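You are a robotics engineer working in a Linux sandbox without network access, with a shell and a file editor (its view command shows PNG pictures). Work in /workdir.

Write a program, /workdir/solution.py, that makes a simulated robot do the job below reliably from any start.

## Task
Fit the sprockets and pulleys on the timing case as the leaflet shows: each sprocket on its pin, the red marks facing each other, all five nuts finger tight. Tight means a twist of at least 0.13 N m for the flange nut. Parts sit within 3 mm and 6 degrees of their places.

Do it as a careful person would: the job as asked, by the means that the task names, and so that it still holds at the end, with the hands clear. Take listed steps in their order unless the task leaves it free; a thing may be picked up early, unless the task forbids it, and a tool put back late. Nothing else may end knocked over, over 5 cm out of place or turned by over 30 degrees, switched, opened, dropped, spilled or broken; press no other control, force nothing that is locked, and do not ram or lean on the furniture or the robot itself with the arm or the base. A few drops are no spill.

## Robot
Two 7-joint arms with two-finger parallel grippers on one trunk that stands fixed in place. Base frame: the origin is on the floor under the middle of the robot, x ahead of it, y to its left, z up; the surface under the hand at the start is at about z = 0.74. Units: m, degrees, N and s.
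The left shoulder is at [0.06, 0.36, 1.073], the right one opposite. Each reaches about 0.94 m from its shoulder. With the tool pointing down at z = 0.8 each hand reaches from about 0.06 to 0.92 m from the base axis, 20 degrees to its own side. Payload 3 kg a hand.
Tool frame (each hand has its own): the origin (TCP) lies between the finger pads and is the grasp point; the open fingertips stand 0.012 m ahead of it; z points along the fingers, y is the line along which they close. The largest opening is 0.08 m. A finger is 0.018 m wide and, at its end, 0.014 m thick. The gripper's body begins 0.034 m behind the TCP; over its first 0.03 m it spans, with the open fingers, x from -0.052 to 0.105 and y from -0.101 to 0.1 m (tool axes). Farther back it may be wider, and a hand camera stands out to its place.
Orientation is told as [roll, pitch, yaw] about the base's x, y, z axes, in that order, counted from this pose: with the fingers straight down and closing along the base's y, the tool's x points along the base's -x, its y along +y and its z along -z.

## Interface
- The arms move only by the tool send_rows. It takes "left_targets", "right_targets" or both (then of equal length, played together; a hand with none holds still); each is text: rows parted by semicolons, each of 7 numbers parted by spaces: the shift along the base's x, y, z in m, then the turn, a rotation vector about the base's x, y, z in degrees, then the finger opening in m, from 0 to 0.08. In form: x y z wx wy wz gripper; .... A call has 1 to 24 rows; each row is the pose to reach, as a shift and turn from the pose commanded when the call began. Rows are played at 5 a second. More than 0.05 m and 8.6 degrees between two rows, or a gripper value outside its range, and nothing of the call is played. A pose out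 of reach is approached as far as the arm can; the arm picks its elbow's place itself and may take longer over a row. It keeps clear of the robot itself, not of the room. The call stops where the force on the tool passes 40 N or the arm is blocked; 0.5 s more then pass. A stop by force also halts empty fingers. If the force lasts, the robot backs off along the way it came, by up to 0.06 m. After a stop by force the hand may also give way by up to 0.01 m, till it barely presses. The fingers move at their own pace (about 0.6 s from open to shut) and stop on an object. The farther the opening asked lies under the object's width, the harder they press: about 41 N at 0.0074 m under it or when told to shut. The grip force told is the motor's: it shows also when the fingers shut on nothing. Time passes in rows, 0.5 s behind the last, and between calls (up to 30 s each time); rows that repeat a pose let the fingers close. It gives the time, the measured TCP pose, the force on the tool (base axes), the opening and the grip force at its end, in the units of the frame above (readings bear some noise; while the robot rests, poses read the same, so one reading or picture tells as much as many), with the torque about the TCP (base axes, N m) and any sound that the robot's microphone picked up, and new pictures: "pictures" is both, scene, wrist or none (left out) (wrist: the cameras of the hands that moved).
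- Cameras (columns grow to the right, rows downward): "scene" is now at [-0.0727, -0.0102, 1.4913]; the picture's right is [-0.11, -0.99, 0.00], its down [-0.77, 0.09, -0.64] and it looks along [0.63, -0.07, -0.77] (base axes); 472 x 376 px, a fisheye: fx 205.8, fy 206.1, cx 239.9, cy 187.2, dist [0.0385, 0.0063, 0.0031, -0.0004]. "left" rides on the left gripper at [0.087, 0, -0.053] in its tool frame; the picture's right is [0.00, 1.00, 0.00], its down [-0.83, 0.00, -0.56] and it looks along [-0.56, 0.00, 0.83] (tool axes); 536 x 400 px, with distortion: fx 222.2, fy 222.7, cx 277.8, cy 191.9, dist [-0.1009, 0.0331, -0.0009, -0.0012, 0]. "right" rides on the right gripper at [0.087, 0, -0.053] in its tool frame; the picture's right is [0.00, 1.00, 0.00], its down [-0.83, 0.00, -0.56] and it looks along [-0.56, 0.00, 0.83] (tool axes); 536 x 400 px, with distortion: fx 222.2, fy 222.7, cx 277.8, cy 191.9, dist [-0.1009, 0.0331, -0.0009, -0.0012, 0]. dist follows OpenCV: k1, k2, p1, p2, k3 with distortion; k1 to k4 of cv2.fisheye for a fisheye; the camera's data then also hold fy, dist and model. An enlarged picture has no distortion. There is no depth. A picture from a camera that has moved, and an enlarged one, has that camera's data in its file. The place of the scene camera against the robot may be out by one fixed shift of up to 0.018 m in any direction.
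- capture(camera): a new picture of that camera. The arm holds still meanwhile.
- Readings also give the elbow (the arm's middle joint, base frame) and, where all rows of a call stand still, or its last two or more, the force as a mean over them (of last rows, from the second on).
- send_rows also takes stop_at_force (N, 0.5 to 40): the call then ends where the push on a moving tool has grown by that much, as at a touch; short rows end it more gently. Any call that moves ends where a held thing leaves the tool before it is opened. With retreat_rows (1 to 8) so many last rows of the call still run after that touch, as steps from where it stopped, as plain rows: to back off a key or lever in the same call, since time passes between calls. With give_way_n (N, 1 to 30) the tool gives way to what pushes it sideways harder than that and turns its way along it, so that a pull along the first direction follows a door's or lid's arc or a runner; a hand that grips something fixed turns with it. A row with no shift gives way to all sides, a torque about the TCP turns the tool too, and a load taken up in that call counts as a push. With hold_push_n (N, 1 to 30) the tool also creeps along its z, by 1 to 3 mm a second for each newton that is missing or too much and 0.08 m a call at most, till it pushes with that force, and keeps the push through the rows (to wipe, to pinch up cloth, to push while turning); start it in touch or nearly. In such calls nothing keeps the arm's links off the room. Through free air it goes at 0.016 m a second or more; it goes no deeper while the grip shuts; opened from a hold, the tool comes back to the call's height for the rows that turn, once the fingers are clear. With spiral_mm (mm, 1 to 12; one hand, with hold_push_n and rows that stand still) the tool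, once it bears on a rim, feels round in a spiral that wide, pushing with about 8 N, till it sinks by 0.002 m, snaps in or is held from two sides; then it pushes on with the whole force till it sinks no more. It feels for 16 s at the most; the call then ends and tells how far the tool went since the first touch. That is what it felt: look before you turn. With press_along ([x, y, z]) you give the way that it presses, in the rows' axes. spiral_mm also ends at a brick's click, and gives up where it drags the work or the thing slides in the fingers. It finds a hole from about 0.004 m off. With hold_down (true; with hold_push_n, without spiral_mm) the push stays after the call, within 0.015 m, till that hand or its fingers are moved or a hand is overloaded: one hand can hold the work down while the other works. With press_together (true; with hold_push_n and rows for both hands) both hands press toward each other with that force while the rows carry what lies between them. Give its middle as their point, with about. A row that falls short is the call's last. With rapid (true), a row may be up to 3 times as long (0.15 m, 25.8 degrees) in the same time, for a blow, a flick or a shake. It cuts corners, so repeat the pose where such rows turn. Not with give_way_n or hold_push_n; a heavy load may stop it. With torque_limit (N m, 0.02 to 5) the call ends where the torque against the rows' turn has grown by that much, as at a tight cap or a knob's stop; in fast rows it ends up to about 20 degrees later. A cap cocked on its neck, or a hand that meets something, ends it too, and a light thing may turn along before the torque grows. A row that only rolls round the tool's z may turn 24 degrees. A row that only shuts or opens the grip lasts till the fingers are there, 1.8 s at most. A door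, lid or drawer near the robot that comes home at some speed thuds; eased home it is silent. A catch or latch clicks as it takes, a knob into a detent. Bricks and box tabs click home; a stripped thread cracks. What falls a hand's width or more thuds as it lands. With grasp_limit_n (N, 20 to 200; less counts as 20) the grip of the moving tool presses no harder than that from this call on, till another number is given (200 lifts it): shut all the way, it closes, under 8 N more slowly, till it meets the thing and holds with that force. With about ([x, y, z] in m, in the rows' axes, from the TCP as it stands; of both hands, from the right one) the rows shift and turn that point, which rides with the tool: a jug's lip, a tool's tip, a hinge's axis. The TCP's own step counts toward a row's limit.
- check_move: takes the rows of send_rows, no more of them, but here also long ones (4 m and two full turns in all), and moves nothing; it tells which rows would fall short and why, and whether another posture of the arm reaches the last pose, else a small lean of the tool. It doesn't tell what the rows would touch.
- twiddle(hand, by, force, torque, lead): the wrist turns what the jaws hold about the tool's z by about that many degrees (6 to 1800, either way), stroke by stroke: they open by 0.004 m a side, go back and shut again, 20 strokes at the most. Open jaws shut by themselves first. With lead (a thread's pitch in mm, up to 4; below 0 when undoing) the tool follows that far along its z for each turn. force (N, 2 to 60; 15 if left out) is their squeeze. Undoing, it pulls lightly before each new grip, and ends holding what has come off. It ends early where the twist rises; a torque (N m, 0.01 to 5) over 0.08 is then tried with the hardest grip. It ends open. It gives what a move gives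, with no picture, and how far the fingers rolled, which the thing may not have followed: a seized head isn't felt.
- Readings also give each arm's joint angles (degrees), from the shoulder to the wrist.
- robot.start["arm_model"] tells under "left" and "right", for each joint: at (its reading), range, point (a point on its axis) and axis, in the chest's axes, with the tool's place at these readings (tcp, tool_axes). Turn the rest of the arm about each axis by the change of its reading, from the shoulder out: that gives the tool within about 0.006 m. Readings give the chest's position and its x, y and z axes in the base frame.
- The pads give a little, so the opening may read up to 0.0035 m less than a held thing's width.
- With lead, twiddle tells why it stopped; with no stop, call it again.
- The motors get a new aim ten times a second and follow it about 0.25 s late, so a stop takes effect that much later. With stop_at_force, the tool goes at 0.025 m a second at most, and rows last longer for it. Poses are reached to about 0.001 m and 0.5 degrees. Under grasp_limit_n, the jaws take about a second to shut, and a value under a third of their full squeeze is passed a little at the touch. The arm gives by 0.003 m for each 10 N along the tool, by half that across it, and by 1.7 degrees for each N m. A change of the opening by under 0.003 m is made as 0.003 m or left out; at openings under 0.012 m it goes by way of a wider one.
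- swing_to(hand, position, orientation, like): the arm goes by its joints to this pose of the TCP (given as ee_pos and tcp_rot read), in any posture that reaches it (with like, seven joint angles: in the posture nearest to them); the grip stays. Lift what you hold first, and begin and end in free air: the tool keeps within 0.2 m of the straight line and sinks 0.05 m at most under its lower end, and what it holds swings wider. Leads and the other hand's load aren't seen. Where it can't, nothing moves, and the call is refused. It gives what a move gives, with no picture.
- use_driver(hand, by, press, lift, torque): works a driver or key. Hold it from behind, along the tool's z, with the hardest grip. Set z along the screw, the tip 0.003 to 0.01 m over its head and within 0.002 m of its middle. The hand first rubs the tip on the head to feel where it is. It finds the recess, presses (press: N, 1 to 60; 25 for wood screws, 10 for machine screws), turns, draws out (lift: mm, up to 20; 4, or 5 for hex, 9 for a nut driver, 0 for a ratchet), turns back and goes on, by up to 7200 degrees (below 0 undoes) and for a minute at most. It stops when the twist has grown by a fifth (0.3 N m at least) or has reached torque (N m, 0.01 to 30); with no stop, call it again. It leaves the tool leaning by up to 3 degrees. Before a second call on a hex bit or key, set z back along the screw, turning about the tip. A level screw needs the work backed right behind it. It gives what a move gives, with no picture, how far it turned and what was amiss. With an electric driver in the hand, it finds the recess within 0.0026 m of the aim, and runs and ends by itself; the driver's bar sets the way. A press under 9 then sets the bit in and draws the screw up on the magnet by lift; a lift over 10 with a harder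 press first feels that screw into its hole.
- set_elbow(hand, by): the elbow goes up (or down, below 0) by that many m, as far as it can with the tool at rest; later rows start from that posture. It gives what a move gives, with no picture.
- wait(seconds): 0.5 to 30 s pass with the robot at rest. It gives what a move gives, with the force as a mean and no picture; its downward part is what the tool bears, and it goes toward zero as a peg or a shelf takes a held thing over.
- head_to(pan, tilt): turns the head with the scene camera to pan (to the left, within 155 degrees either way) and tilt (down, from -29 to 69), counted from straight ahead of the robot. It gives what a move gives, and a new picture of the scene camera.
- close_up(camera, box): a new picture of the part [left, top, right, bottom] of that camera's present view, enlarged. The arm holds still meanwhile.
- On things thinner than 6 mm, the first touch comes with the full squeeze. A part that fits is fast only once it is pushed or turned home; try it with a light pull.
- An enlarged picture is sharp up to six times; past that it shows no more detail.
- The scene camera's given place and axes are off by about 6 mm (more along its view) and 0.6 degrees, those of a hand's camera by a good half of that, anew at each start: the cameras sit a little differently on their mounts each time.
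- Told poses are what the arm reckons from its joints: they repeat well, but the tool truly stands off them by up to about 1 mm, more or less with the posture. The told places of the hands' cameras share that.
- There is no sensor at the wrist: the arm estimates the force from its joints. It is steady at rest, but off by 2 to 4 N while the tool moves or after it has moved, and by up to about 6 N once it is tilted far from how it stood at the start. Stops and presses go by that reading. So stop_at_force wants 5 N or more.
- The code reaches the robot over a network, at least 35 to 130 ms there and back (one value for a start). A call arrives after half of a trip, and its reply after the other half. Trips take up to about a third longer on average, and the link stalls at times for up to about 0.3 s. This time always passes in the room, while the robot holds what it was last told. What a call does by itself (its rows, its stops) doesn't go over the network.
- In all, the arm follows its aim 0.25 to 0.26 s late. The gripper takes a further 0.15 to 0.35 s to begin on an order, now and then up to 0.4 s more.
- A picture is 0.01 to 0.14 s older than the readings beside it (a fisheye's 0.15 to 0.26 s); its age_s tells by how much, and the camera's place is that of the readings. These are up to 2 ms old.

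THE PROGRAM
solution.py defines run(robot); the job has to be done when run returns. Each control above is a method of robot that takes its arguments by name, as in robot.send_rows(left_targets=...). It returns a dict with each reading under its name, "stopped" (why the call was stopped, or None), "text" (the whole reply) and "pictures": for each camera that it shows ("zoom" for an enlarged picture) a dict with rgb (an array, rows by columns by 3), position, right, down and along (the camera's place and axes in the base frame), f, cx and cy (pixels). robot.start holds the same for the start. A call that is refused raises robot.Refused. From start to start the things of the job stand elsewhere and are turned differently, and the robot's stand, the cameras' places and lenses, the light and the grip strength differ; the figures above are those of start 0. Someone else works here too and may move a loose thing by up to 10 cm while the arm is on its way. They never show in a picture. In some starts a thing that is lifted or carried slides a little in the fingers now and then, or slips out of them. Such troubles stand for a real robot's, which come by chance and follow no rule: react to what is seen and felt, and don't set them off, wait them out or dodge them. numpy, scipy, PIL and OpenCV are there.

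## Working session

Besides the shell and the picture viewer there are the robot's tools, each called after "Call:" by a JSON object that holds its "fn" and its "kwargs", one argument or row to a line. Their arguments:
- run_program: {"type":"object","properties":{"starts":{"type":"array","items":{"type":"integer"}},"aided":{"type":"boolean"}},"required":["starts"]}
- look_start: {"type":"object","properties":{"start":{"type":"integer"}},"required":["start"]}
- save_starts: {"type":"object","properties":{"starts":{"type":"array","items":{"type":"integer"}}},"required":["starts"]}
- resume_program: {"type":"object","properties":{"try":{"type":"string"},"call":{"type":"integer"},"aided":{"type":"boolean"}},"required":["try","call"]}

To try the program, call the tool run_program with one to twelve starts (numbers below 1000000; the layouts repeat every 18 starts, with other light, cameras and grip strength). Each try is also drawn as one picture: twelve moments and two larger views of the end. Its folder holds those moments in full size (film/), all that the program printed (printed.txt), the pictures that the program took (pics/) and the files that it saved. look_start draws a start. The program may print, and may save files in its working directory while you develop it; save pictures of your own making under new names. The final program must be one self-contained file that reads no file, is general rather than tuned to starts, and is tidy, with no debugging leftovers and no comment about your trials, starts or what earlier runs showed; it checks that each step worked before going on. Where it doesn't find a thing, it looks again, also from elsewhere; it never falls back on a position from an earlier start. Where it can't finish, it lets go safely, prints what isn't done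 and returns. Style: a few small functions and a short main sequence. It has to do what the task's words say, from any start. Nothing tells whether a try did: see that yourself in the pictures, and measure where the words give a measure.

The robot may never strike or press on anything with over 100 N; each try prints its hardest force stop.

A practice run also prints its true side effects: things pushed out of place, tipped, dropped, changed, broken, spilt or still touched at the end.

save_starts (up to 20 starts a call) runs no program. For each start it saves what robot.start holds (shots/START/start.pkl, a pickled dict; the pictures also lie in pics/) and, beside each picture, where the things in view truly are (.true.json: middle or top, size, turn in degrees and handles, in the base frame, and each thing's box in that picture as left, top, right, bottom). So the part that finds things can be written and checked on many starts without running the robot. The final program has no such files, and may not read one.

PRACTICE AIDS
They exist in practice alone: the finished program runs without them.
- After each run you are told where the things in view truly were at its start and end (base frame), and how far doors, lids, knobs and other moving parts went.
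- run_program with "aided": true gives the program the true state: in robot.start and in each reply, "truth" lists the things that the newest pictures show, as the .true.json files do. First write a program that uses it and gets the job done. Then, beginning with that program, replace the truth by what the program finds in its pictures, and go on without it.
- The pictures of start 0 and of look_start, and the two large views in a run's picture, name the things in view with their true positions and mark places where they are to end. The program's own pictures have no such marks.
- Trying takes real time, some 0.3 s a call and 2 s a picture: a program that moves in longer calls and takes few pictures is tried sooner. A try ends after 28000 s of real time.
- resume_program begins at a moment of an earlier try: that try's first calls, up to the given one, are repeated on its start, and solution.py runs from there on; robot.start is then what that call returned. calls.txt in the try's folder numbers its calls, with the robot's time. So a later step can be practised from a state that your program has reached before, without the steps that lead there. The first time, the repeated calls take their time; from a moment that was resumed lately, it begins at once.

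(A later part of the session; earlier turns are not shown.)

```bash
cd /workdir/dev; sed -n 420,800p main.py
```

```text
    return share, Part(kind, pose)


def in_hand(grasp, view):
    return np.linalg.inv(grasp_frame(grasp) @ view.hand.mount)


# A grasp is the hand's pose against a part: [ahead, aside, up] in the hand's heading, then its turn and tilt.

def holding(pose, grasp):
    """The pose of a hand that has this grasp of a part at pose."""
    return chain(pose + np.array([0, 0, 0, grasp[3], 0]), np.r_[grasp[:3], 0, grasp[4]])


def grasp_frame(grasp):
    return tool_frame(holding(np.zeros(5), grasp))


def finger_grasp(tips, tilt, offset, aside=0):
    """The grasp with the lowest corner of the fingers tips over the underside, and well on the part's axis."""
    sin, cos = np.sin(np.radians(tilt)), np.cos(np.radians(tilt))
    inset = min(9, 1 + 2 * cos / (abs(sin) + 1e-9))
    ahead = 12 * sin - np.sign(tilt) * (9 * cos - inset) + offset
    return np.array([ahead, aside, tips + 12 * cos + 9 * abs(sin), 0, tilt])


# ------------------------------------------------------------------ the hands

UPPER_ARM, FOREARM, WRIST_OFFSET, WRIST = 327, 393, 88, 207


def hand_boxes(opening):
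    """The hand as boxes in the tool's frame, for y > 0: least and greatest x, y and z. Fingers first."""
    y = opening / 2
    return np.array([(-9, 9, y, y + 14.5, -5, 12), (-9.5, 9.5, y + 2, y + 21, -13, -5),
                     (-10.5, 10.5, y + 6, y + 27, -34, -13), (-26, 26, 0, 103, -130, -34),
                     (-52, -26, 0, 19, -82, -44), (78, 98, 0, 20, -66, -48), (26, 112, 0, 20, -95, -64),
                     (-75, 50, 0, 75, -280, -112)], float)


def clearance(pose, opening, obstacles):
    """The least distance, up to 20 mm, from a hand at pose to the obstacles' points."""
    near = obstacles[np.hypot(*(obstacles[:, :2] - pose[:2]).T) < 140 + 4 * abs(pose[4])]
    points, boxes = apply(np.linalg.inv(tool_frame(pose)), near)[:, None], hand_boxes(opening)
    points[..., 1] = abs(points[..., 1])
    gaps = np.maximum(np.maximum(boxes[:, ::2] - points, points - boxes[:, 1::2]), 0)
    return np.sqrt((gaps ** 2).sum(2).min(initial=400))


def lowest_point(pose):
    """The height of the lowest corner of the hand, leaving out the fingers."""
    corners = [(x, 0, box[5]) for box in hand_boxes(0)[3:] for x in box[:2]]
    return apply(tool_frame(pose), corners)[:, 2].min()


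class Hand:
    """One arm with its gripper and camera."""

    def __init__(self, robot, side):
        self.robot, self.side = robot, side
        model, self.picture = robot.start['arm_model'][side], robot.start['pictures'][side]
        self.shoulder = 1000 * np.add(robot.start['chest position'], model['point'][0])
        self.wrist_sense = np.sign(model['axis'][6][2])
        self.wrist_range = np.sort(self.wrist_sense * np.array(model['range'][6]))
        self.read(robot.start)
        self.aim, self.jaws = self.tool, 80
        self.mount = self.told_mount = np.linalg.inv(self.tool) @ told_camera(self.picture)
        self.table_tint = self.case = self.load = None

    def read(self, reply):
        position, angles = 1000 * np.array(reply[self.side + '_ee_pos']), reply[self.side + '_tcp_rot']
        self.tool = rigid(Rotation.from_euler('xyz', angles, degrees=True).as_matrix(), position) @ FINGERS_DOWN
        wound = self.bearing(position) + self.wrist_sense * reply[self.side + '_joint angles'][6]
        self.pose = np.r_[position, wound + wrap(angles[2] - wound), angles[1]]
        self.opening, self.force = 1000 * reply[self.side + '_opening'], np.linalg.norm(reply[self.side + '_force'])
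        self.twist = reply[self.side + '_torque'][2]
        return reply['stopped']

    def bearing(self, position):
        return np.degrees(np.arctan2(position[1] - self.shoulder[1], position[0] - self.shoulder[0]))

    def slack(self, pose):
        """How far inside the arm's reach a pose is; below 0 where the arm or the wrist can't take it."""
        tool = tool_frame(pose)
        inward = apply(np.linalg.inv(tool), self.shoulder)[:2]
        arm = apply(tool, np.r_[WRIST_OFFSET * inward / np.linalg.norm(inward), -WRIST]) - self.shoulder
        span, out = np.linalg.norm(arm), np.hypot(*arm[:2])
        cosine = (FOREARM ** 2 + span ** 2 - UPPER_ARM ** 2) / (2 * FOREARM * span)
        forearm = np.arctan2(-arm[2], out) + np.arccos(min(cosine, 1))
        bend = np.degrees(np.arctan2(-tool[2, 2], tool[:2, 2] @ arm[:2] / out) - forearm)
        least, most = self.wrist_range + self.bearing(pose)
        return UPPER_ARM + FOREARM - 3 - span if bend > -13 and least + 20 < pose[3] < most - 20 else -1

    def play(self, poses, **options):
        """Send the hand through these poses. Returns why it stopped early, if it did."""
        frames = [tool_frame(pose) for pose in poses]
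        rows = [np.r_[(f[:3, 3] - self.aim[:3, 3]) / 1000,
                      Rotation.from_matrix(f[:3, :3] @ self.aim[:3, :3].T).as_rotvec(degrees=True), self.jaws / 1000]
                for f in frames]
        text = '; '.join(' '.join(f'{value:.5f}' for value in row) for row in rows)
        stopped = self.read(self.robot.send_rows(**{self.side + '_targets': text}, **options))
        lost_track = stopped or np.linalg.norm(self.pose[:3] - poses[-1][:3]) >= 3 or 'hold_push_n' in options
        self.aim = self.tool if lost_track else frames[-1]
        return stopped

    def move(self, goal, stride=40, rest=0, **options):
        """Go straight to goal and rest there for some rows. Returns why it stopped early, if it did."""
        way = goal - self.pose
        count = int(max(np.linalg.norm(way[:3]) / stride, np.hypot(*way[3:]) / 7.5)) + 1
        poses = [*np.linspace(self.pose, goal, count + 1)[1:]] + [goal] * rest
        for first in range(0, len(poses), 22):
            stopped = self.play(poses[first:first + 22], **options)
            if stopped:
                return stopped
        return None

    def go(self, goal, **options):
        """A move through free air, which has to arrive."""
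        for _ in range(3):
            stopped = self.move(goal, **options)
            if stopped or self.force > 14:
                raise Trouble(f'the {self.side} hand was stopped: {stopped or "it bears on something"}')
            if np.linalg.norm(self.pose[:3] - goal[:3]) < 3:
                return
        raise Trouble(f'the {self.side} hand does not reach')

    def settle(self, goal):
        """Go to goal, and trim away what the hand stays off it."""
        for _ in range(3):
            self.go(goal, rest=3)
            error = self.pose - goal
            self.aim = rigid(self.aim[:3, :3], (self.aim[:3, 3] + self.pose[:3]) / 2)
            if abs(error[3:]).max() > 0.6:
                self.aim[:3, :3] = self.tool[:3, :3]
            elif np.hypot(*error[:2]) < 0.5:
                break

    def set_jaws(self, opening):
        self.jaws, row = opening, f'0 0 0 0 0 0 {opening / 1000:.4f}'
        return self.read(self.robot.send_rows(**{self.side + '_targets': f'{row}; {row}'}))

    def twiddle(self):
        """Turn a nut on by up to three turns. Returns why it stopped early, if it did."""
        stopped = self.read(self.robot.twiddle(hand=self.side, by=1080, force=45, torque=TWIST, lead=PITCH))
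        self.aim, self.jaws = self.tool, self.opening
        return stopped

    def look(self, point=None, radius=0):
        """A picture of what lies within radius of point; without one, of all that the fingers leave free."""
        box = np.array([114, 0, 442, 245])
        if point is not None:
            x, y, z = apply(np.linalg.inv(self.tool @ self.mount), point)
            scale = self.picture['f'] / max(z, 30)
            shrink = 1 + self.picture['dist'][0] * min((x * x + y * y) / z ** 2, 1)
            size = np.array(self.picture['rgb'].shape[1::-1])
            half = np.minimum(np.array([1.34, 1]) * max(radius * scale, 40), size / 2)
            middle = (self.picture['cx'], self.picture['cy']) + np.array([x, y]) * scale * shrink
            middle = np.clip(middle, half, size - half)
            box = np.r_[middle - half, middle + half]
        reply = self.robot.close_up(camera=self.side, box=[int(edge) for edge in box])
        return View(self, reply['pictures']['zoom'])


# ------------------------------------------------------------------ what stands on the table

def find_case(views):
    """The case's rough pose, from the rings of its five hubs."""
    fields = [edge_field(gradient(image, 0.7)) * seen for image, seen in (v.from_above(TABLE + HUB) for v in views)]
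    rings = {s.hub: np.max([ring_mean(field, s.hub - 1, s.hub + .3) for field in fields], 0) for s in STUDS}
    anchors = peaks(rings[FAR.hub], 0.1)[:12]
    rings = {hub: cv2.dilate(ring, np.ones((7, 7), np.uint8)) for hub, ring in rings.items()}

    def score(pose):
        cells = map_cells(apply(frame(pose), [(s.x, s.y, 0) for s in STUDS]))
        cells = np.clip(cells, 0, (len(MAP_Y) - 1, len(MAP_X) - 1))
        return np.mean([rings[s.hub][row, column] for s, (column, row) in zip(STUDS, cells)])

    poses = [chain([*xy, TABLE, yaw], (-FAR.x, -FAR.y, 0, 0, 0)) for _, xy in anchors for yaw in range(-180, 180)]
    best = max(poses, key=score, default=None)
    return best if best is not None and score(best) > 0.6 else None


def regions(mask, least_area):
    """The convex outlines of a map's larger patches."""
    mask = cv2.morphologyEx(np.uint8(mask), cv2.MORPH_CLOSE, np.ones((5, 5), np.uint8))
    outlines = [hull(map_points(c)) for c in cv2.findContours(mask, cv2.RETR_EXTERNAL, cv2.CHAIN_APPROX_SIMPLE)[0]]
    return [polygon for polygon in outlines if cv2.contourArea(polygon) > least_area]


def footprint(polygon):
    """The rectangle that a thing covers whose straight front edge is that of the polygon."""
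    points = level(border(polygon, 4), 0)
    turns = [frame([0, 0, 0, yaw, 0]) for yaw in np.arange(-20, 20, 0.25)]
    depths = [(points @ turn[:3, :3])[:, 0] for turn in turns]
    turn = turns[np.argmax([np.exp((depth.min() - depth) / 4).sum() for depth in depths])]
    (front, right, _), (_, left, _) = (points @ turn[:3, :3]).min(0), (points @ turn[:3, :3]).max(0)
    return hull(apply(turn, list(product((front, front + 200), (right, left), (0,)))))


def column_points(x, y, radius, top):
    rings = [circle(x, y, r, top) for r in np.arange(radius, 0, -8)]
    return np.vstack(rings + [circle(x, y, radius, top - 8)])


RIM_POINTS = np.vstack([circle(s.x, s.y, s.rim, 0, spacing=8) for s in STUDS])


class Bench:
    """What is known of the case, the loose parts and the other things on the table."""

    def __init__(self):
        self.case, self.fitted, self.loose, self.misses = None, [], [], []
        self.top, self.tall, self.wood, self.walls = None, [], NOTHING, NOTHING

    @property
    def rim(self):
        return hull(apply(frame(self.case), RIM_POINTS))

    def floor(self, point):
        return self.case[2] + PLATE * (depth_in(self.rim, point) > 0)

    def columns(self, without=None):
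        """All round things, as (x, y, radius, top)."""
        fixed = [(s.x, s.y, radius, top) for s in STUDS for radius, top in ((s.hub, HUB), (7, s.shank), (5, s.tip))]
        fixed += [(x, y, radius, top) for x, y in BOLTS for radius, top in ((13, 7), (9, 14))]
        fixed = np.array(fixed, float)
        fixed[:, (0, 1, 3)] = apply(frame(self.case), fixed[:, (0, 1, 3)])
        columns = list(fixed)
        fitted = [Part(seat.kind, chain(self.case, seat.pose)) for seat in self.fitted]
        for kind, pose in fitted + [part for part in self.loose if part is not without]:
            tiers = ((52, 21.5), (23, 30)) if kind is CAM else ((kind.radius, kind.height),)
            columns += [(*pose[:2], radius, pose[2] + top) for radius, top in tiers]
        return columns

    def obstacles(self, without=None):
        """Points on everything that the hand must not touch, apart from the part without and its rest."""
        rim, wood = self.rim, self.wood
        if without is not None and without.kind in DISCS:
            wood = wood[np.hypot(*(wood[:, :2] - without.pose[:2]).T) > 65]
        plate = [(x, y, self.case[2] + PLATE) for x, y in product(*map(np.arange, rim.min(0), rim.max(0), (12, 12)))
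                 if depth_in(rim, (x, y)) > 0]
        return np.vstack([self.walls, wood, plate, level(border(rim, 3), self.case[2] + RIM)]
                         + [column_points(*column) for column in self.columns(without)])

    def map_furniture(self, charts):
        """Find the table top, the pale leaflet, the orange can and the low wooden rests."""
        seen = np.any([chart.seen for chart in charts], 0)
        table, pale, orange, wood = (np.min([np.where(c.seen, c.layers[name], 9) for c in charts], 0) * seen
                                     for name in ('table', 'pale', 'orange', 'wood'))
        self.top = max(regions(cv2.erode(table, np.ones((5, 5))) > 0.5, 0), key=cv2.contourArea)
        cv2.fillConvexPoly(pale, map_cells(self.rim), 0)
        cv2.polylines(pale, [map_cells(self.rim)], True, 0, 40)
        sheets = [polygon for polygon in regions(pale > 0.3, 16000) if 250 < np.ptp(polygon[:, 1]) < 520]
        leaflets = [footprint(polygon) for polygon in sorted(sheets, key=lambda p: abs(p[:, 1].mean()))[:1]]
        cans = [hull(np.vstack([polygon, polygon + (80, 0)])) for polygon in regions(orange > 0.5, 2500)]
        self.tall = leaflets + cans
        self.walls = np.vstack([NOTHING] + [
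            level(border(polygon, 8) + (lean * height, 0), self.case[2] + height)
            for polygons, lean in ((leaflets, LEAFLET_LEAN), (cans, 0))
            for polygon, height in product(polygons, range(0, TALL + 1, 11))])
        self.wood = np.vstack([NOTHING] + [level(border(polygon, 3), self.case[2] + 16)
                                           for polygon in regions(wood > 0.5, 1500) if cv2.contourArea(polygon) < 16000])

    def sightings(self, chart, kind):
        """(score, point, eye) wherever a chart shows something like this kind of part."""
        z, reach = self.case[2] + kind.level, max(kind.radius + 3, 10)
        cv2.fillConvexPoly(chart.layers['table'], map_cells(self.rim), 1)
        score = sum(weight * chart.ring(name, inner, outer, z) for name, inner, outer, weight in kind.look)
        score *= ramp(chart.ring('table', reach + 2, reach + 16, z), .05, .25)
        score *= ramp(chart.ring('seen', 0, reach, z), .85, 1)
        for value, xy in peaks(score, 0.4):
            point = chart.lifted(xy, self.floor(chart.lifted(xy, z + PLATE)) + kind.level)
            misses = sum(k is kind and np.hypot(*(pose[:2] - point[:2])) < 12 for k, pose in self.misses)
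            yield value - 0.25 * misses, point, chart.eye

    def doubt(self, point, eye):
        """How much speaks against a sighting: it is off the table, on a known thing or in its shadow."""
        x, y, radius, top = np.transpose(self.columns())
        sight = point + np.linspace(-0.03, 0.25, 60)[:, None, None] * (eye - point)
        gap = (np.hypot(sight[..., 0] - x, sight[..., 1] - y) - radius)[sight[..., 2] < top].min(initial=99)
        barred = gap < 1 or depth_in(self.top, point) < 8 or any(depth_in(p, point) > -3 for p in self.tall)
        return 9 if barred else 0.45 * ramp(gap, 12, 6)

    def find_parts(self, charts):
        """Take the best sightings of each kind, as many as are still to be fitted; large parts first."""
        self.loose = []
        for kind in KINDS:
            wanted = sum(seat.kind is kind and seat not in self.fitted for seat in SEATS)
            sightings = [s for chart in charts for s in self.sightings(chart, kind)] if wanted else []
            for _ in range(wanted):
                rated = [(value - self.doubt(point, eye), tuple(point)) for value, point, eye in sightings
                         if all(np.hypot(*(point - p.pose[:3])[:2]) > 16 for p in self.loose)]
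                value, point = max(rated, default=(0, None))
                if value > 0.35:
                    self.loose.append(Part(kind, np.r_[point[:2], self.heights(kind, point)[0], 0, 0]))

    def heights(self, kind, point):
        """The heights at which a loose part may lie there, the likelier first."""
        depth = depth_in(self.rim, point)
        ups = [PLATE] * (depth > 0) + [REST] * (depth <= 0 and kind in DISCS) + [0] * (depth < 15)
        return self.case[2] + np.array(ups + [PLATE] * (-15 < depth <= 0))

    def postures(self, part):
        """The ways in which a part that was sighted there may stand or lie."""
        return [Part(kind, np.r_[part.pose[:2], z, yaw, 0])
                for kind in KINDS + FALLEN if kind.name == part.kind.name for z in self.heights(kind, part.pose)
                for yaw in range(0, 180 if kind is LYING_PIN else 360 if kind is LYING_NUT else 1, 30)]

    def free_spots(self):
        """A few clear places on the table; first those that both arms reach with ease."""
        obstacles = self.obstacles()
        rated = [(min(np.hypot(*(obstacles[:, :2] - (x, y)).T).min(), depth_in(self.top, (x, y)), 110)
                  - 0.06 * abs(y) - 0.06 * abs(x - 480), x, y)
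                 for x, y in product(range(390, 640, 20), range(-400, 401, 20))]
        return spread([np.array([x, y, self.case[2], 0, 0]) for _, x, y in sorted(rated, reverse=True)], 4)

    def hidden(self, part, eye, obstacles):
        """How much of a part's height the obstacles hide from eye."""
        x, y, z = eye - part.pose[:3]
        toward = frame([*part.pose[:3], np.degrees(np.arctan2(y, x)), 0])
        along, aside, up = (apply(np.linalg.inv(toward), obstacles) - (part.kind.radius, 0, 0)).T
        between = (along > 0) & (along < np.hypot(x, y)) & (abs(aside) < part.kind.radius + 3)
        return (up - along * z / np.hypot(x, y))[between].max(initial=0)

    def viewpoints(self, hand, part, yaw):
        """Poses, well apart, from which a hand's camera sees a part; near that yaw if it can be."""
        obstacles, height, rated = self.obstacles(part), TRAVEL - part.pose[2], []
        for turn, tilt in product(range(-180, 181, 30), (0, 18, -20, -35)):
            pose = chain(np.r_[part.pose[:3], yaw + turn], (height * np.tan(np.radians(tilt)), 0, height, 0, tilt))
            if hand.slack(pose) > 0 and clearance(pose, 80, self.walls) > 12:
                eye = (tool_frame(pose) @ hand.mount)[:3, 3]
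                rated.append((self.hidden(part, eye, obstacles) + abs(turn) / 30 + abs(tilt) / 5, *eye[:2], *pose))
        return [row[2:] for row in spread(np.array(sorted(rated)).reshape(-1, 8)[:, 1:], 3)]


# ------------------------------------------------------------------ choosing a grasp

# take and put are the grasps at the start and at the end; the fingers open by spare beyond the side's width.
Grip = namedtuple('Grip', 'side spare take put')
# seat is None where the part only goes to a better place on the table.
Plan = namedtuple('Plan', 'hand part grip goal seat')
TURNS = np.arange(-540, 541, 10)
# Stances of the hand, as (tilt, offset, aside). Where it stands aside, one finger sweeps the part to the other.
AWKWARD = [(0, 0), (0, 4), (0, -4), (-12, 0), (-22, 0), (-30, 0), (-30, -4), (-36, -4), (22, 0), (35, 0), (46, 0)]
CRAMPED = list(product((-4, -32, -36), (4, -4), (0, 27, -27)))


def carrying_grips(kind, all_tips, stances):
    """Grips that keep the part level. A disc is let fall the last bit, to keep the hand off the table."""
    grips = []
    for side, spare, tips, stance in product(kind.sides, (5,) if kind is GUIDE else (9, 4), all_tips, stances):
        fall = (5 if stance[0] >= -30 else 10) * (kind in DISCS)
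        grips.append(Grip(side, spare, finger_grasp(tips, *stance), finger_grasp(tips + fall, *stance[:2])))
    return grips


def tipping_grips(kind):
    """Grips that take a fallen part with the hand leaning one way and set it down leaning the other."""
    grips = []
    for start, end in ((-31, 53), (50, -34)) if kind is LYING_PIN else ((-31, 45), (45, -31)):
        take = finger_grasp(kind.tips[0], start, 4.5 * np.sign(start) * (kind is LYING_PIN))
        middle = apply(frame([0, 0, 0, 0, end - start]), (0, 0, kind.height / 2) - take[:3])
        put = np.r_[-middle[:2], max(kind.radius - middle[2], finger_grasp(0.5, end, 0)[2]), 0, end]
        side = Side(kind.sides[0].width, 180 * (start < 0), 360) if kind is LYING_NUT else kind.sides[0]
        grips.append(Grip(side, 7, take, put))
    return grips


def dragging_grips(kind):
    """Shut fingertips on the top of a part."""
    grasps = [finger_grasp(kind.height, 0, offset) for offset in (0, 4, -4)]
    return [Grip(Side(0, 0, 90), 0, grasp, grasp) for grasp in grasps]


def merits(hand, pose, grasp, side, spare, obstacles, floor):
    """How good each of the TURNS of a grasp is for a part at pose."""
    values = np.full(len(TURNS), -np.inf)
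    for i in np.flatnonzero((TURNS - side.turn) % side.period == 0):
        at = holding(pose, grasp + (0, 0, 0, TURNS[i], 0))
        slack = hand.slack(at) if abs(at[3] - hand.bearing(at)) < 220 else -1
        if slack > 0 and lowest_point(at) > floor + 3:
```

```bash
cd /workdir/dev; sed -n 800,1200p main.py
```

```text
        if slack > 0 and lowest_point(at) > floor + 3:
            room = min(clearance(at, side.width + spare + 2 * aside, obstacles) for aside in {0, abs(grasp[1])})
            if room > 0.7:
                values[i] = 2 * min(room, 5) + room / 10 + min(slack, 25) / 5 - abs(at[3] - hand.bearing(at)) / 50
    return values


def best_plan(bench, hands, part, goal, seat, grips):
    """The best way to take a part with one of the grips, and to put it at goal; None if there is none."""
    kind, obstacles, best, best_merit = part.kind, bench.obstacles(part), None, -np.inf
    for hand, grip in product(hands, grips):
        take = merits(hand, part.pose, grip.take, grip.side, grip.spare, obstacles, bench.case[2])
        if take.max() == -np.inf:
            continue
        side = Side(grip.side.width, 0, 360 if seat and kind is PIN else 10)
        put = merits(hand, goal, grip.put, side, min(grip.spare + 1, 5), obstacles, bench.case[2])
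        merit = take[:, None] + put - abs(goal[3] + TURNS - part.pose[3] - TURNS[:, None]) / 200
        merit += grip.spare / 2 - abs(grip.take[4]) / 8 + 4 * (grip.side is kind.sides[0])
        if seat and kind in (CAM, CRANK) or grip.side.width == 0:
            merit[(TURNS - TURNS[:, None]) % 360 != 0] = -np.inf
        i, j = np.unravel_index(merit.argmax(), merit.shape)
        if merit[i, j] > best_merit:
            turn, best_merit = np.array([0, 0, 0, TURNS[i], 0]), merit[i, j]
            best = Plan(hand, part, grip._replace(take=grip.take + turn, put=grip.put + turn),
                        goal + (0, 0, 0, TURNS[j] - TURNS[i], 0), seat)
    return best


def options(bench, part, seat):
    """(goal, seat, grips) for what can be done with a part, the most direct first."""
    kind = part.kind
    if kind not in FALLEN:
        yield chain(bench.case, seat.pose), seat, carrying_grips(kind, kind.tips[:1], [(0, -3 * (kind is PIN))])
    spots = bench.free_spots()
    if kind in FALLEN:
        yield from ((spot, None, tipping_grips(kind)) for spot in spots + [part.pose])
    yield from ((spot, None, carrying_grips(kind, kind.tips, AWKWARD)) for spot in spots[:2])
    if kind.name == NUT.name:
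        yield from ((spot, None, carrying_grips(kind, kind.tips, CRAMPED)) for spot in spots[:2])
    if kind is LYING_PIN:
        yield from ((chain(part.pose, (way, 0, 0, 0, 0)), None, dragging_grips(kind)) for way in (25, -25))


def make_plan(bench, hands, part, seat):
    plans = (best_plan(bench, hands, part, *option) for option in options(bench, part, seat))
    return next((plan for plan in plans if plan), None)


# ------------------------------------------------------------------ the work

class Fitter:
    """The two hands at the bench."""

    def __init__(self, robot):
        self.robot, self.bench, self.surveys = robot, Bench(), 0
        self.hands = [Hand(robot, side) for side in ('left', 'right')]
        self.busy = self.hands[0]

    def travel(self, hand, goal, rest=0):
        """Rise, and go to a pose over the table; round the front of the tall things if they are in the way."""
        if hand.pose[2] < TRAVEL - 4:
            hand.go(at_height(hand.pose, TRAVEL), stride=25)
        walls, start = self.bench.walls, hand.pose
        room = [clearance(pose, 80, walls) for pose in np.linspace(start, goal, 30)]
        if min(room) < min(room[0], room[-1], 12) - 1:
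            front = min(walls[:, 0].min() - 150, 600)
            for pose in (start, goal):
                hand.go(np.r_[min(pose[0], front), pose[1:]])
        hand.go(goal, rest=rest)

    def park(self, hand):
        goal = np.array([350, hand.shoulder[1] * 1.5, OVERVIEW, 0, 0])
        if np.linalg.norm(hand.pose[:3] - goal[:3]) > 10:
            self.travel(hand, goal)

    def use(self, hand):
        """Get the other hand out of this one's way."""
        for other in self.hands:
            if other is not hand:
                self.park(other)
        self.busy = hand
        return hand

    def overview(self):
        """Pictures of the whole table, from somewhat different places each time."""
        shift_x, shift_y = ((0, 0), (35, 50), (-40, -50))[self.surveys % 3]
        self.surveys, views = self.surveys + 1, []
        for hand in sorted(self.hands, key=lambda h: h.pose[2]):
            own, side = [], np.sign(self.use(hand).shoulder[1])
            for x, y, tilt in ((420, 145, 0), (690, 145, 0), (690, 445, 0), (420, 445, 0)):
                self.travel(hand, np.array([x + shift_x, side * y + shift_y, OVERVIEW, 0, tilt]), rest=1)
                own.append(hand.look())
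            maps = [view.from_above() for view in own]
            hand.table_tint = np.median(np.vstack([tint(image)[seen & (abs(MAP_Y) < 500)] for image, seen in maps]), 0)
            views += own
        return views

    def survey(self, views=None):
        charts = [Chart(view) for view in views or self.overview()]
        self.bench.map_furniture(charts)
        self.bench.find_parts(charts)

    def calibrate(self, hand):
        """Measure, from several sides of the studs, where the case is and how the camera sits on the hand."""
        def mount(values):
            return hand.told_mount @ rigid(Rotation.from_rotvec(values[8:], degrees=True).as_matrix(), values[5:8])

        def place(values, view):
            return np.linalg.inv(view.tool @ mount(values)) @ frame(values[:5])

        views, side = [], np.sign(self.use(hand).shoulder[1])
        for x, height, turn, tilt in ((-50, 200, 0, 20), (-50, 135, 85, 0), (-70, 200, 40, -20), (-70, 135, 0, -20),
                                      (-50, 200, -45, 0), (-50, 135, -95, 0)):
            pose = chain(self.bench.case, (x, -60, height, 0, tilt))
            pose[3] = hand.bearing(pose) + side * turn
            self.travel(hand, pose, rest=3)
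            views.append(hand.look())
        values, share = align(views, CASE, place, np.r_[self.bench.case, np.zeros(6)],
                              (5, 5, 2, 1, 0, 3, 3, 3, .4, .4, .4), search=(12, 12))
        if share < 0.4:
            raise Trouble(f'the {hand.side} camera does not make out the studs')
        hand.mount, hand.case = mount(values), values[:5]

    def prepare(self):
        """Find the case, calibrate both cameras on it and find the parts."""
        for hand in self.hands:
            hand.go(at_height(hand.pose, OVERVIEW))
        while self.bench.case is None:
            if self.surveys == 3:
                raise Trouble('the timing case is not to be seen')
            views = self.overview()
            self.bench.case = find_case(views)
        self.bench.map_furniture([Chart(view) for view in views])
        for hand in self.hands[::-1]:
            self.calibrate(hand)
        self.bench.case = np.mean([hand.case for hand in self.hands], 0)
        self.survey(views)

    def locate(self, hand, part, yaw, guesses, doubt, search):
        """The guess that the camera bears out, made exact. Looks from elsewhere too unless it is plain."""
        views, shift = [], (0, 0, hand.case[2] - self.bench.case[2], 0, 0)
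        for pose in self.bench.viewpoints(hand, part, yaw):
            self.travel(self.use(hand), pose, rest=3)
            views = views[-1:] + [hand.look(part.pose[:3] + (0, 0, part.kind.height / 2), part.kind.radius + 24)]
            share, found = max((recognise(views, Part(kind, at + shift), doubt, search) for kind, at in guesses),
                               key=lambda fit: fit[0])
            if share > 0.38 and len(views) > 1 or share > 0.55 and found.kind not in FALLEN:
                return found
        return None

    def examine(self, hand, part, yaw):
        """Have a close look at a loose part, and note how it truly lies."""
        found = self.locate(hand, part, yaw, self.bench.postures(part), (9, 9, 0, 10, 0), (18, 18))
        if found is None:
            self.bench.misses.append(part)
            raise Trouble('it is not where it was seen')
        self.bench.loose = [found if other is part else other for other in self.bench.loose]
        return found

    def inspect(self, seat):
        """The part on this seat, home or not; None if there is none."""
        hand, kind = self.busy, seat.kind
        home = Part(kind, at_height(chain(hand.case, seat.pose), self.bench.case[2] + seat.pose[2]))
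        guesses = [Part(kind, home.pose + (0, 0, up, 0, 0)) for up in range(0, seat.entry - seat.pose[2] + 1, 5)]
        return self.locate(hand, home, hand.pose[3], guesses, (.4, .4, 2.5, 5, 0), (0, 0))

    def is_home(self, part, seat):
        error = part.pose - chain(self.busy.case, seat.pose)
        return abs(error[2]) < 2.2 and (part.kind not in (CAM, CRANK) or abs(wrap(error[3])) < 5.5)

    def choose(self, seat):
        """Look at the loose parts for this seat, the nearest first, until there is a plan for one."""
        bench, goal = self.bench, chain(self.bench.case, seat.pose)
        parts = [part for part in bench.loose if part.kind.name == seat.kind.name]
        for part in sorted(parts, key=lambda p: np.hypot(*(p.pose - goal)[:2])):
            plan = make_plan(bench, self.hands, part, seat)
            hand = plan.hand if plan else min(self.hands, key=lambda h: np.linalg.norm(h.shoulder - part.pose[:3]))
            part = self.examine(hand, part, holding(part.pose, plan.grip.take)[3] if plan else hand.bearing(part.pose))
            plan = make_plan(bench, self.hands, part, seat)
            if plan and plan.hand is not hand:
                part = self.examine(plan.hand, part, holding(part.pose, plan.grip.take)[3])
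                plan = make_plan(bench, [plan.hand], part, seat)
            if plan:
                return plan
        raise Trouble('none can be gripped where it is' if parts else 'none is to be seen')

    def reach(self, plan):
        """Bring the fingers down round the part, or onto it. Returns how much higher than planned they are."""
        hand, (kind, pose), grip = self.use(plan.hand), plan.part, plan.grip
        goal = holding(pose, grip.take)
        hand.jaws = min(80, grip.side.width + grip.spare + 2 * abs(grip.take[1]))
        self.travel(hand, at_height(goal, TRAVEL))
        hand.settle(at_height(goal, goal[2] + kind.height - min(kind.tips) + 5))
        hand.move(goal, stride=5, rest=2, stop_at_force=10)
        if hand.pose[2] > goal[2] + 3:
            raise Trouble('the fingers met something on the way down')
        if hand.pose[2] > goal[2] + 0.6:
            hand.move(at_height(goal, hand.pose[2] + 0.2), rest=1)
        return hand.pose[2] - goal[2]

    def pick(self, plan):
        hand, grasp = plan.hand, plan.grip.take * (1, 0, 1, 1, 1) + (0, 0, self.reach(plan), 0, 0)
        if hand.set_jaws(0) or not -4 < hand.opening - plan.grip.side.width < 2.5:
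            raise Trouble('the fingers did not get hold of it')
        hand.load = (plan.part.kind, grasp)
        self.bench.loose = [part for part in self.bench.loose if part is not plan.part]
        hand.go(at_height(hand.pose, TRAVEL), stride=20)

    def drag(self, plan):
        """Draw a part that the fingers can't get round out of its corner, with their tips pressed on it."""
        hand = plan.hand
        self.reach(plan)
        hand.play([hand.pose] * 8, hold_push_n=7)
        hand.move(at_height(holding(plan.goal, plan.grip.put), hand.pose[2]), stride=2, hold_push_n=7)
        hand.go(at_height(hand.pose, TRAVEL), stride=20)
        self.bench.loose = [p._replace(pose=plan.goal) if p is plan.part else p for p in self.bench.loose]

    def held(self, hand):
        """The grasp that the hand has of its load now."""
        kind, grasp = hand.load
        if hand.opening < 3:
            raise Trouble('it slipped out of the fingers')
        middle = apply(hand.tool @ np.linalg.inv(grasp_frame(grasp)), (0, 0, kind.height / 2))
        view, doubt = hand.look(middle, kind.radius + 14), (1, .3, .5, 3 * (kind.key is not None), 1)
        seen, share = max((align([view], kind.solids, in_hand, grasp + (0, 0, slid, 0, 0), doubt, search=(0, 3))
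                           for slid in (0, 4, 8)), key=lambda fit: fit[1] - 0.012 * abs(fit[0][2] - grasp[2]))
        return np.r_[seen[:4], grasp[4]] if share > 0.3 else grasp

    def insert(self, plan):
        """Lower the load onto its seat as far as it goes, feeling round wherever it catches."""
        hand, seat = plan.hand, plan.seat
        pose = np.r_[chain(hand.case, seat.pose)[:3], plan.goal[3:]]
        self.travel(hand, at_height(holding(pose, hand.load[1]), TRAVEL), rest=2)
        grasp = self.held(hand)
        goal = holding(pose, grasp)
        entry = goal[2] + seat.entry - seat.pose[2]
        home = entry - 1.3 if seat.kind is NUT else goal[2] + max(0, 12 - grasp[2]) * (seat.kind is WASHER)
        hand.settle(at_height(goal, entry + 4))
        for _ in range(3):
            hand.move(at_height(goal, home - 2), stride=5, rest=1, stop_at_force=8 if seat.kind is NUT else 14)
            caught = hand.pose[2]
            if caught < home + 1.7 and seat.kind is not NUT:
                break
            hand.play([hand.pose] * 2, hold_push_n=8, spiral_mm=3)
            goal[:2] = hand.pose[:2]
            if seat.kind is NUT or hand.pose[2] > caught - 1.5:
                break
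        if hand.pose[2] > max(entry - 3.5, home + 3.5):
            raise Trouble('it does not go on')

    def resists(self, hand):
        """Whether the nut between the fingers withstands a further turn."""
        sixth = np.array([0, 0, 0, 60, 0])
        if hand.slack(hand.pose - sixth) < 0:
            hand.go(hand.pose + sixth)
        hand.set_jaws(0)
        for _ in range(20):
            if hand.move(hand.pose - sixth / 20, rest=1) or hand.twist > 0.25:
                break
        return hand.twist > 0.25

    def tighten(self, hand):
        hand.load = None
        for count in range(4):
            if (hand.twiddle() or count >= 2) and self.resists(hand):
                return
        raise Trouble('it does not come tight')

    def release(self, hand):
        hand.load = None
        hand.set_jaws(min(80, hand.opening + 7))
        hand.go(at_height(hand.pose, max(hand.pose[2], TRAVEL)), stride=20)

    def set_down(self, hand, spot, grasp):
        """Put the hand's load on the table."""
        kind, goal = hand.load[0], holding(spot, grasp)
        self.travel(hand, at_height(goal, TRAVEL))
        hand.go(at_height(goal, goal[2] + 14), stride=25)
        hand.move(at_height(goal, goal[2] - 3), stride=2, rest=1, stop_at_force=6)
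        self.release(hand)
        self.bench.loose.append(Part(kind, spot))

    def let_go(self):
        """Empty the hand, putting what it still holds on a free spot."""
        hand = self.busy
        with suppress(Trouble, self.robot.Refused):
            if hand.load and hand.opening > 3:
                spot, grasp = self.bench.free_spots()[0], hand.load[1]
                self.set_down(hand, spot + (0, 0, 0, hand.bearing(spot) - grasp[3], 0), grasp)
        with suppress(Trouble, self.robot.Refused):
            self.release(hand)

    def fetch(self, seat, started):
        """Take up a part for this seat. One that is badly placed is first moved, or stood up."""
        for _ in range(6):
            plan = make_plan(self.bench, [self.busy], started, seat) if started else self.choose(seat)
            if plan is None:
                break
            if plan.grip.side.width == 0:
                self.drag(plan)
                continue
            self.pick(plan)
            if plan.seat:
                return plan
            self.set_down(plan.hand, plan.goal, plan.grip.put)
            started = None
        raise Trouble('no good grip of it is to be had')

    def attempt(self, seat, started):
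        """Put a part on this seat. started is the one that is on it already without being home, if any."""
        if started and seat.kind is NUT:
            plan = make_plan(self.bench, [self.busy], started, seat)
            if plan is None or plan.seat is None:
                raise Trouble('the fingers do not get round it')
            self.reach(plan)
        else:
            plan = self.fetch(seat, started)
            self.insert(plan)
        if seat.kind is NUT:
            self.tighten(plan.hand)
        self.release(plan.hand)

    def fit(self, seat):
        """Work on a seat until the camera shows its part home; after trouble, go on from how things stand."""
        started, completed = None, False
        for count in range(9):
            try:
                if count:
                    started = self.inspect(seat)
                    if started and self.is_home(started, seat) and (completed or seat.kind is not NUT):
                        self.bench.fitted.append(seat)
                        return
                    if started is None:
                        self.survey()
                completed = False
                self.attempt(seat, started)
                completed = True
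            except (Trouble, self.robot.Refused) as trouble:
                print(f'{seat.kind.name} at the {seat.where} stud: {trouble}')
                self.let_go()
        raise Trouble('too many attempts')


def run(robot):
    fitter = Fitter(robot)
    try:
        fitter.prepare()
        for seat in SEATS:
            fitter.fit(seat)
    except (Trouble, robot.Refused) as trouble:
        fitter.let_go()
        missing = [f'{seat.kind.name} ({seat.where})' for seat in SEATS if seat not in fitter.bench.fitted]
        print(f'Stopped: {trouble}. Not fitted: {", ".join(missing)}.')
    for hand in fitter.hands:
        with suppress(Trouble, robot.Refused):
            fitter.park(hand)
```

```bash
cd /workdir/dev; cat hooks.py; cat build.sh short.py limit.py tr.sh ed.py; cat off1.py; ls; ls ../runs | tail -30
```

```text
# ================= development hooks
import pickle as _pk, time as _tm, traceback as _tb
np.set_printoptions(precision=2, suppress=True, linewidth=220)
_LOG = open('log.txt', 'w'); _S = dict(n=0, clock=0, calls=0, t0=_tm.time())
def log(*a): print('%7.1f %5.0f c%-4d' % (_S['clock'], _tm.time() - _S['t0'], _S['calls']), *a, file=_LOG, flush=True)
class _Proxy:
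    def __init__(s, r): s.__dict__['_r'] = r
    def __getattr__(s, k):
        v = getattr(s._r, k)
        if k in ('start', 'Refused'): return v
        def f(**kw):
            r = v(**kw); _S['calls'] += 1; _S['clock'] = r.get('clock', _S['clock'])
            side = kw.get('hand') or kw.get('camera') or ('left' if 'left_targets' in kw else 'right')
            if k != 'close_up' and side + '_ee_pos' in r:
                o = {a: b for a, b in kw.items() if 'targets' not in a}
                extra = [l for l in r['text'].split('\n') if l.strip() and not l.startswith(('clock', 'left_', 'right_', 'chest', 'head pan', 'left joints', 'right joints', 'truth', 'stopped', 'stops so far'))]
                log('    ', k[:4], side[0], len(kw.get(side + '_targets', '').split(';')), np.array(r[side + '_ee_pos']) * 1e3, r[side + '_tcp_rot'], 'F', r[side + '_force'], 'T', r[side + '_torque'][2], 'g%.1f' % (r[side + '_opening'] * 1e3), o or '', ('STOP ' + r['stopped'].replace('the force on the tool changed by as much as was asked', 'touch').split('; the commanded')[0]) if r['stopped'] else '', extra or '')
            _truth(r)
            return r
        return f
_T = {}
def _truth(r):
    t = r.get('truth')
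    if not t: return
    for q in (t['things'] if isinstance(t, dict) else t):
        if 'centre' not in q: continue
        key = (q['name'], tuple(q['centre']), q.get('tilt'))
        if key not in _T:
            if _S['n'] > 8: log('      truth', q['name'], np.array(q['centre']) * 1e3, q.get('yaw'), 'tilt', q.get('tilt'))
            _T[key] = 1
_vi = View.__init__
def _view_init(s, hand, picture):
    _vi(s, hand, picture); s.n = _S['n']; _S['n'] += 1
    _pk.dump(dict(picture=picture, side=hand.side, pose=hand.pose, told=hand.told_mount, mount=hand.mount, case=hand.case, opening=hand.opening), open('v%03d.pkl' % s.n, 'wb'))
View.__init__ = _view_init
_al = align
def _draw(views, solids, place, v):
    for w in views:
        im = cv2.resize(w.image.astype('u1'), None, fx=2, fy=2, interpolation=cv2.INTER_CUBIC)
        for u in w.trace(solids, place(v, w))[1]: cv2.circle(im, (int(u[0] * 2 + 1), int(u[1] * 2 + 1)), 1, (255, 0, 255), -1)
        cv2.imwrite('o%03d.jpg' % w.n, im[::-1, ::-1, ::-1])
def align(views, solids, place, guess, doubt, search=(0, 0)):
    v, share = _al(views, solids, place, guess, doubt, search)
    if len(views) > 2 or place is in_hand:
        log('  align v%03d' % views[0].n, place.__name__, len(solids), v, 'd', (v - np.array(guess, float))[:5], 'share %.2f' % share)
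        if len(views) == 1 and share > _S.get(('b', views[0].n), -1): _S['b', views[0].n] = share; _draw(views, solids, place, v)
    return v, share
_rec = recognise; _R = []
def recognise(views, guess, doubt, search):
    if _R and _R[0][0][-1] is not views[-1]: _flush()
    r = _rec(views, guess, doubt, search); _R.append((views, guess, r)); return r
def _flush():
    if not _R: return
    views, guess, (share, (kind, pose)) = max(_R, key=lambda q: q[2][0]); by = {}
    for _, g, (sh, p) in _R: k = '%d@%.0f' % (g.kind.lie[4], g.pose[2]); by[k] = max(by.get(k, 0), round(float(sh), 2))
    log('  seen', ','.join('v%03d' % w.n for w in views), kind.name[:5], kind.lie[4], pose, 'd', (pose - guess.pose)[:3], 'share %.2f' % share, by)
    _draw(views, kind.solids, lambda v, w: np.linalg.inv(w.camera) @ frame(v) @ frame(kind.lie), pose); _R.clear()
def _wrap(cls, name, show):
    f = getattr(cls, name)
    def g(s, *a, **k):
        try: r = f(s, *a, **k)
        except Trouble as t: log('TROUBLE in', name, t); raise
        log(name.upper(), show(s, a, r)); return r
    setattr(cls, name, g)
_wrap(Bench, 'find_parts', lambda s, a, r: ' '.join('%s(%.0f,%.0f)' % (p.kind.name[:5], *p.pose[:2]) for p in s.loose) + ' tall ' + str([(p.min(0).round(), p.max(0).round()) for p in s.tall]))
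_wrap(Fitter, 'locate', lambda s, a, r: (_flush(), r is not None)[1])
_wrap(Fitter, 'choose', lambda s, a, r: '%s->%s lie %d %s %s %s take %s put %s goal %s direct %s' % (a[0].kind.name, a[0].where, r.part.kind.lie[4], r.part.pose, r.hand.side, (r.grip.side.width, r.grip.spare), r.grip.take, r.grip.put[[0, 2, 4]], r.goal, r.seat is not None))
_wrap(Fitter, 'attempt', lambda s, a, r: '%s->%s' % (a[0].kind.name, a[0].where))
_wrap(Fitter, 'is_home', lambda s, a, r: '%s %s' % (r, a[0].pose - chain(s.busy.case, a[1].pose)))
_wrap(Fitter, 'resists', lambda s, a, r: r)
_run = run
def run(robot):
    try: (globals().get('experiment') or _run)(_Proxy(robot))
    except SystemExit: log("GAVE UP")
    except Exception: log(_tb.format_exc()); print(_tb.format_exc()[-300:])
    log('END')
#!/bin/bash
cd /workdir/dev; cat main.py hooks.py "$@" > ../solution.py; python3 -m pyflakes main.py 2>/dev/null; python3 -m py_compile ../solution.py


_tighten = Fitter.tighten
def _short(self, hand):
    if len(self.bench.fitted) == 14: return _tighten(self, hand)
    hand.load = None
    hand.read(self.robot.twiddle(hand=hand.side, by=60, lead=PITCH, torque=TWIST))
    hand.aim, hand.jaws = hand.tool, hand.opening
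Fitter.tighten = _short
_home = Fitter.is_home
Fitter.is_home = lambda s, part, seat: _home(s, part, seat) or seat.kind is NUT


_S['troubles'] = 0
_lg = Fitter.let_go
def _let_go(s):
    _S['troubles'] += 1
    if _S['troubles'] > 7: raise SystemExit
    _lg(s)
Fitter.let_go = _let_go
#!/bin/bash
# tr.sh run start before
grep -B${3:-6} "TROUBLE in attempt\|Traceback" /workdir/runs/$1_start$2/log.txt | sed 's/^ *//; s/  */ /g; s/ tall \[.*//' | cut -c1-${4:-200}
def edit(*pairs, f='/workdir/dev/main.py'):
    s=open(f).read()
    for a,b in zip(pairs[::2],pairs[1::2]):
        assert s.count(a)==1, (s.count(a), a)
        s=s.replace(a,b)
    open(f,'w').write(s)
def between(a,b,new,f='/workdir/dev/main.py'):
    s=open(f).read(); assert s.count(a)==1,(s.count(a),a); i=s.index(a); j=s.index(b,i) if b else len(s); open(f,'w').write(s[:i]+new+s[j:])
import sys,time,pickle; from main import *
from truth import things
np.set_printoptions(precision=1,suppress=True,linewidth=220)
class R: pass
def setup(s):
    r=R(); r.start=pickle.load(open('../shots/%d/start.pkl'%s,'rb')); F=Fitter(r); V=[]
    for k in range(8):
        p=pickle.load(open('../runs/011_start%d/s%d.pkl'%(s,k),'rb')); h=F.hands[k//4]; h.pose=np.r_[p['tcp']*1e3,0,0]; V.append(View(h,p))
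    for h,own in zip(F.hands,(V[:4],V[4:])):
        maps=[v.from_above(TABLE) for v in own]
        h.table_tint=np.median(np.vstack([tint(image)[seen & (abs(MAP_Y) < 500)] for image, seen in maps]), 0)
    return F,V
if __name__=='__main__':
  for s in map(int,sys.argv[1:]):
    t0=time.time(); F,V=setup(s); F.bench.case=find_case(V); t1=time.time(); F.survey(V); t2=time.time(); T=things(s)
    err=[min(np.hypot(*(np.array(t['centre'][:2])*1e3-p.pose[:2])) for t in T if t['name']==p.kind.name) for p in F.bench.loose]
    print(s,F.bench.case,len(err),np.array(err),'t %.1f %.1f'%(t1-t0,t2-t1))
    out=[]; B=F.bench
    for i,p in enumerate(B.loose):
        q=min((t for t in T if t['name']==p.kind.name),key=lambda t:np.hypot(*(np.array(t['centre'][:2])*1e3-p.pose[:2])))
        B.loose[i]=Part(LYING_PIN if q['tilt']>45 else p.kind,np.r_[np.array(q['centre'][:2])*1e3,p.pose[2],3 if q['tilt']>45 else q['yaw'],0])
    for seat in SEATS:
        goal=chain(B.case,seat.pose); part=min((p for p in B.loose if p.kind.name==seat.kind.name),key=lambda p:np.hypot(*(p.pose-goal)[:2]))
        o=seat.kind.name[:5]+':'
        for k in range(5):
            pl=make_plan(B,F.hands,part,seat)
            if pl is None: o+='FAIL(%d,%d)'%tuple(part.pose[:2]); break
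            o+='%s%s%d/%d'%(pl.hand.side[0],'' if pl.seat else '*w%d,t%d>%d,'%(pl.grip.side.width,pl.grip.take[4],pl.grip.put[4]),holding(part.pose,pl.grip.take)[3],holding(pl.goal,pl.grip.put)[3])+'v%d'%len(B.viewpoints(pl.hand,part,0))
            if pl.seat: break
            new=Part(PIN if pl.grip.take[4]!=pl.grip.put[4] else part.kind,pl.goal); o+='(%d,%d) '%tuple(pl.goal[:2])
            B.loose=[new if p is part else p for p in B.loose]; part=new
        out.append(o)
        B.loose=[p for p in B.loose if p is not part]; B.fitted.append(seat)
    print('   ',' '.join(out),'t %.1f'%(time.time()-t2))
base0.py
base1.py
build.sh
col.py
det.py
det2.py
det3.py
ed.py
exp.py
hooks.py
leaf.py
limit.py
m1.py
m2.py
m3.py
m4.py
m5.py
main.py
main_v1.py
metro.py
mont.py
mos.py
off1.py
off2.py
off3.py
off4.py
off5.py
ov.py
redo.py
short.py
st.py
t1.py
tr.sh
truth.py
vis.py
011_start2
011_start3
011_start4
011_start5
011_start6
011_start7
011_start8
011_start9
012_start0
013_start0
014_start0
015_start0
016_start1
016_start12
016_start13
016_start14
016_start15
016_start2
016_start3
016_start4
016_start5
017_start3
018_start3
019_start0
020_start1
020_start10
020_start11
020_start12
020_start2
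020_start6
```

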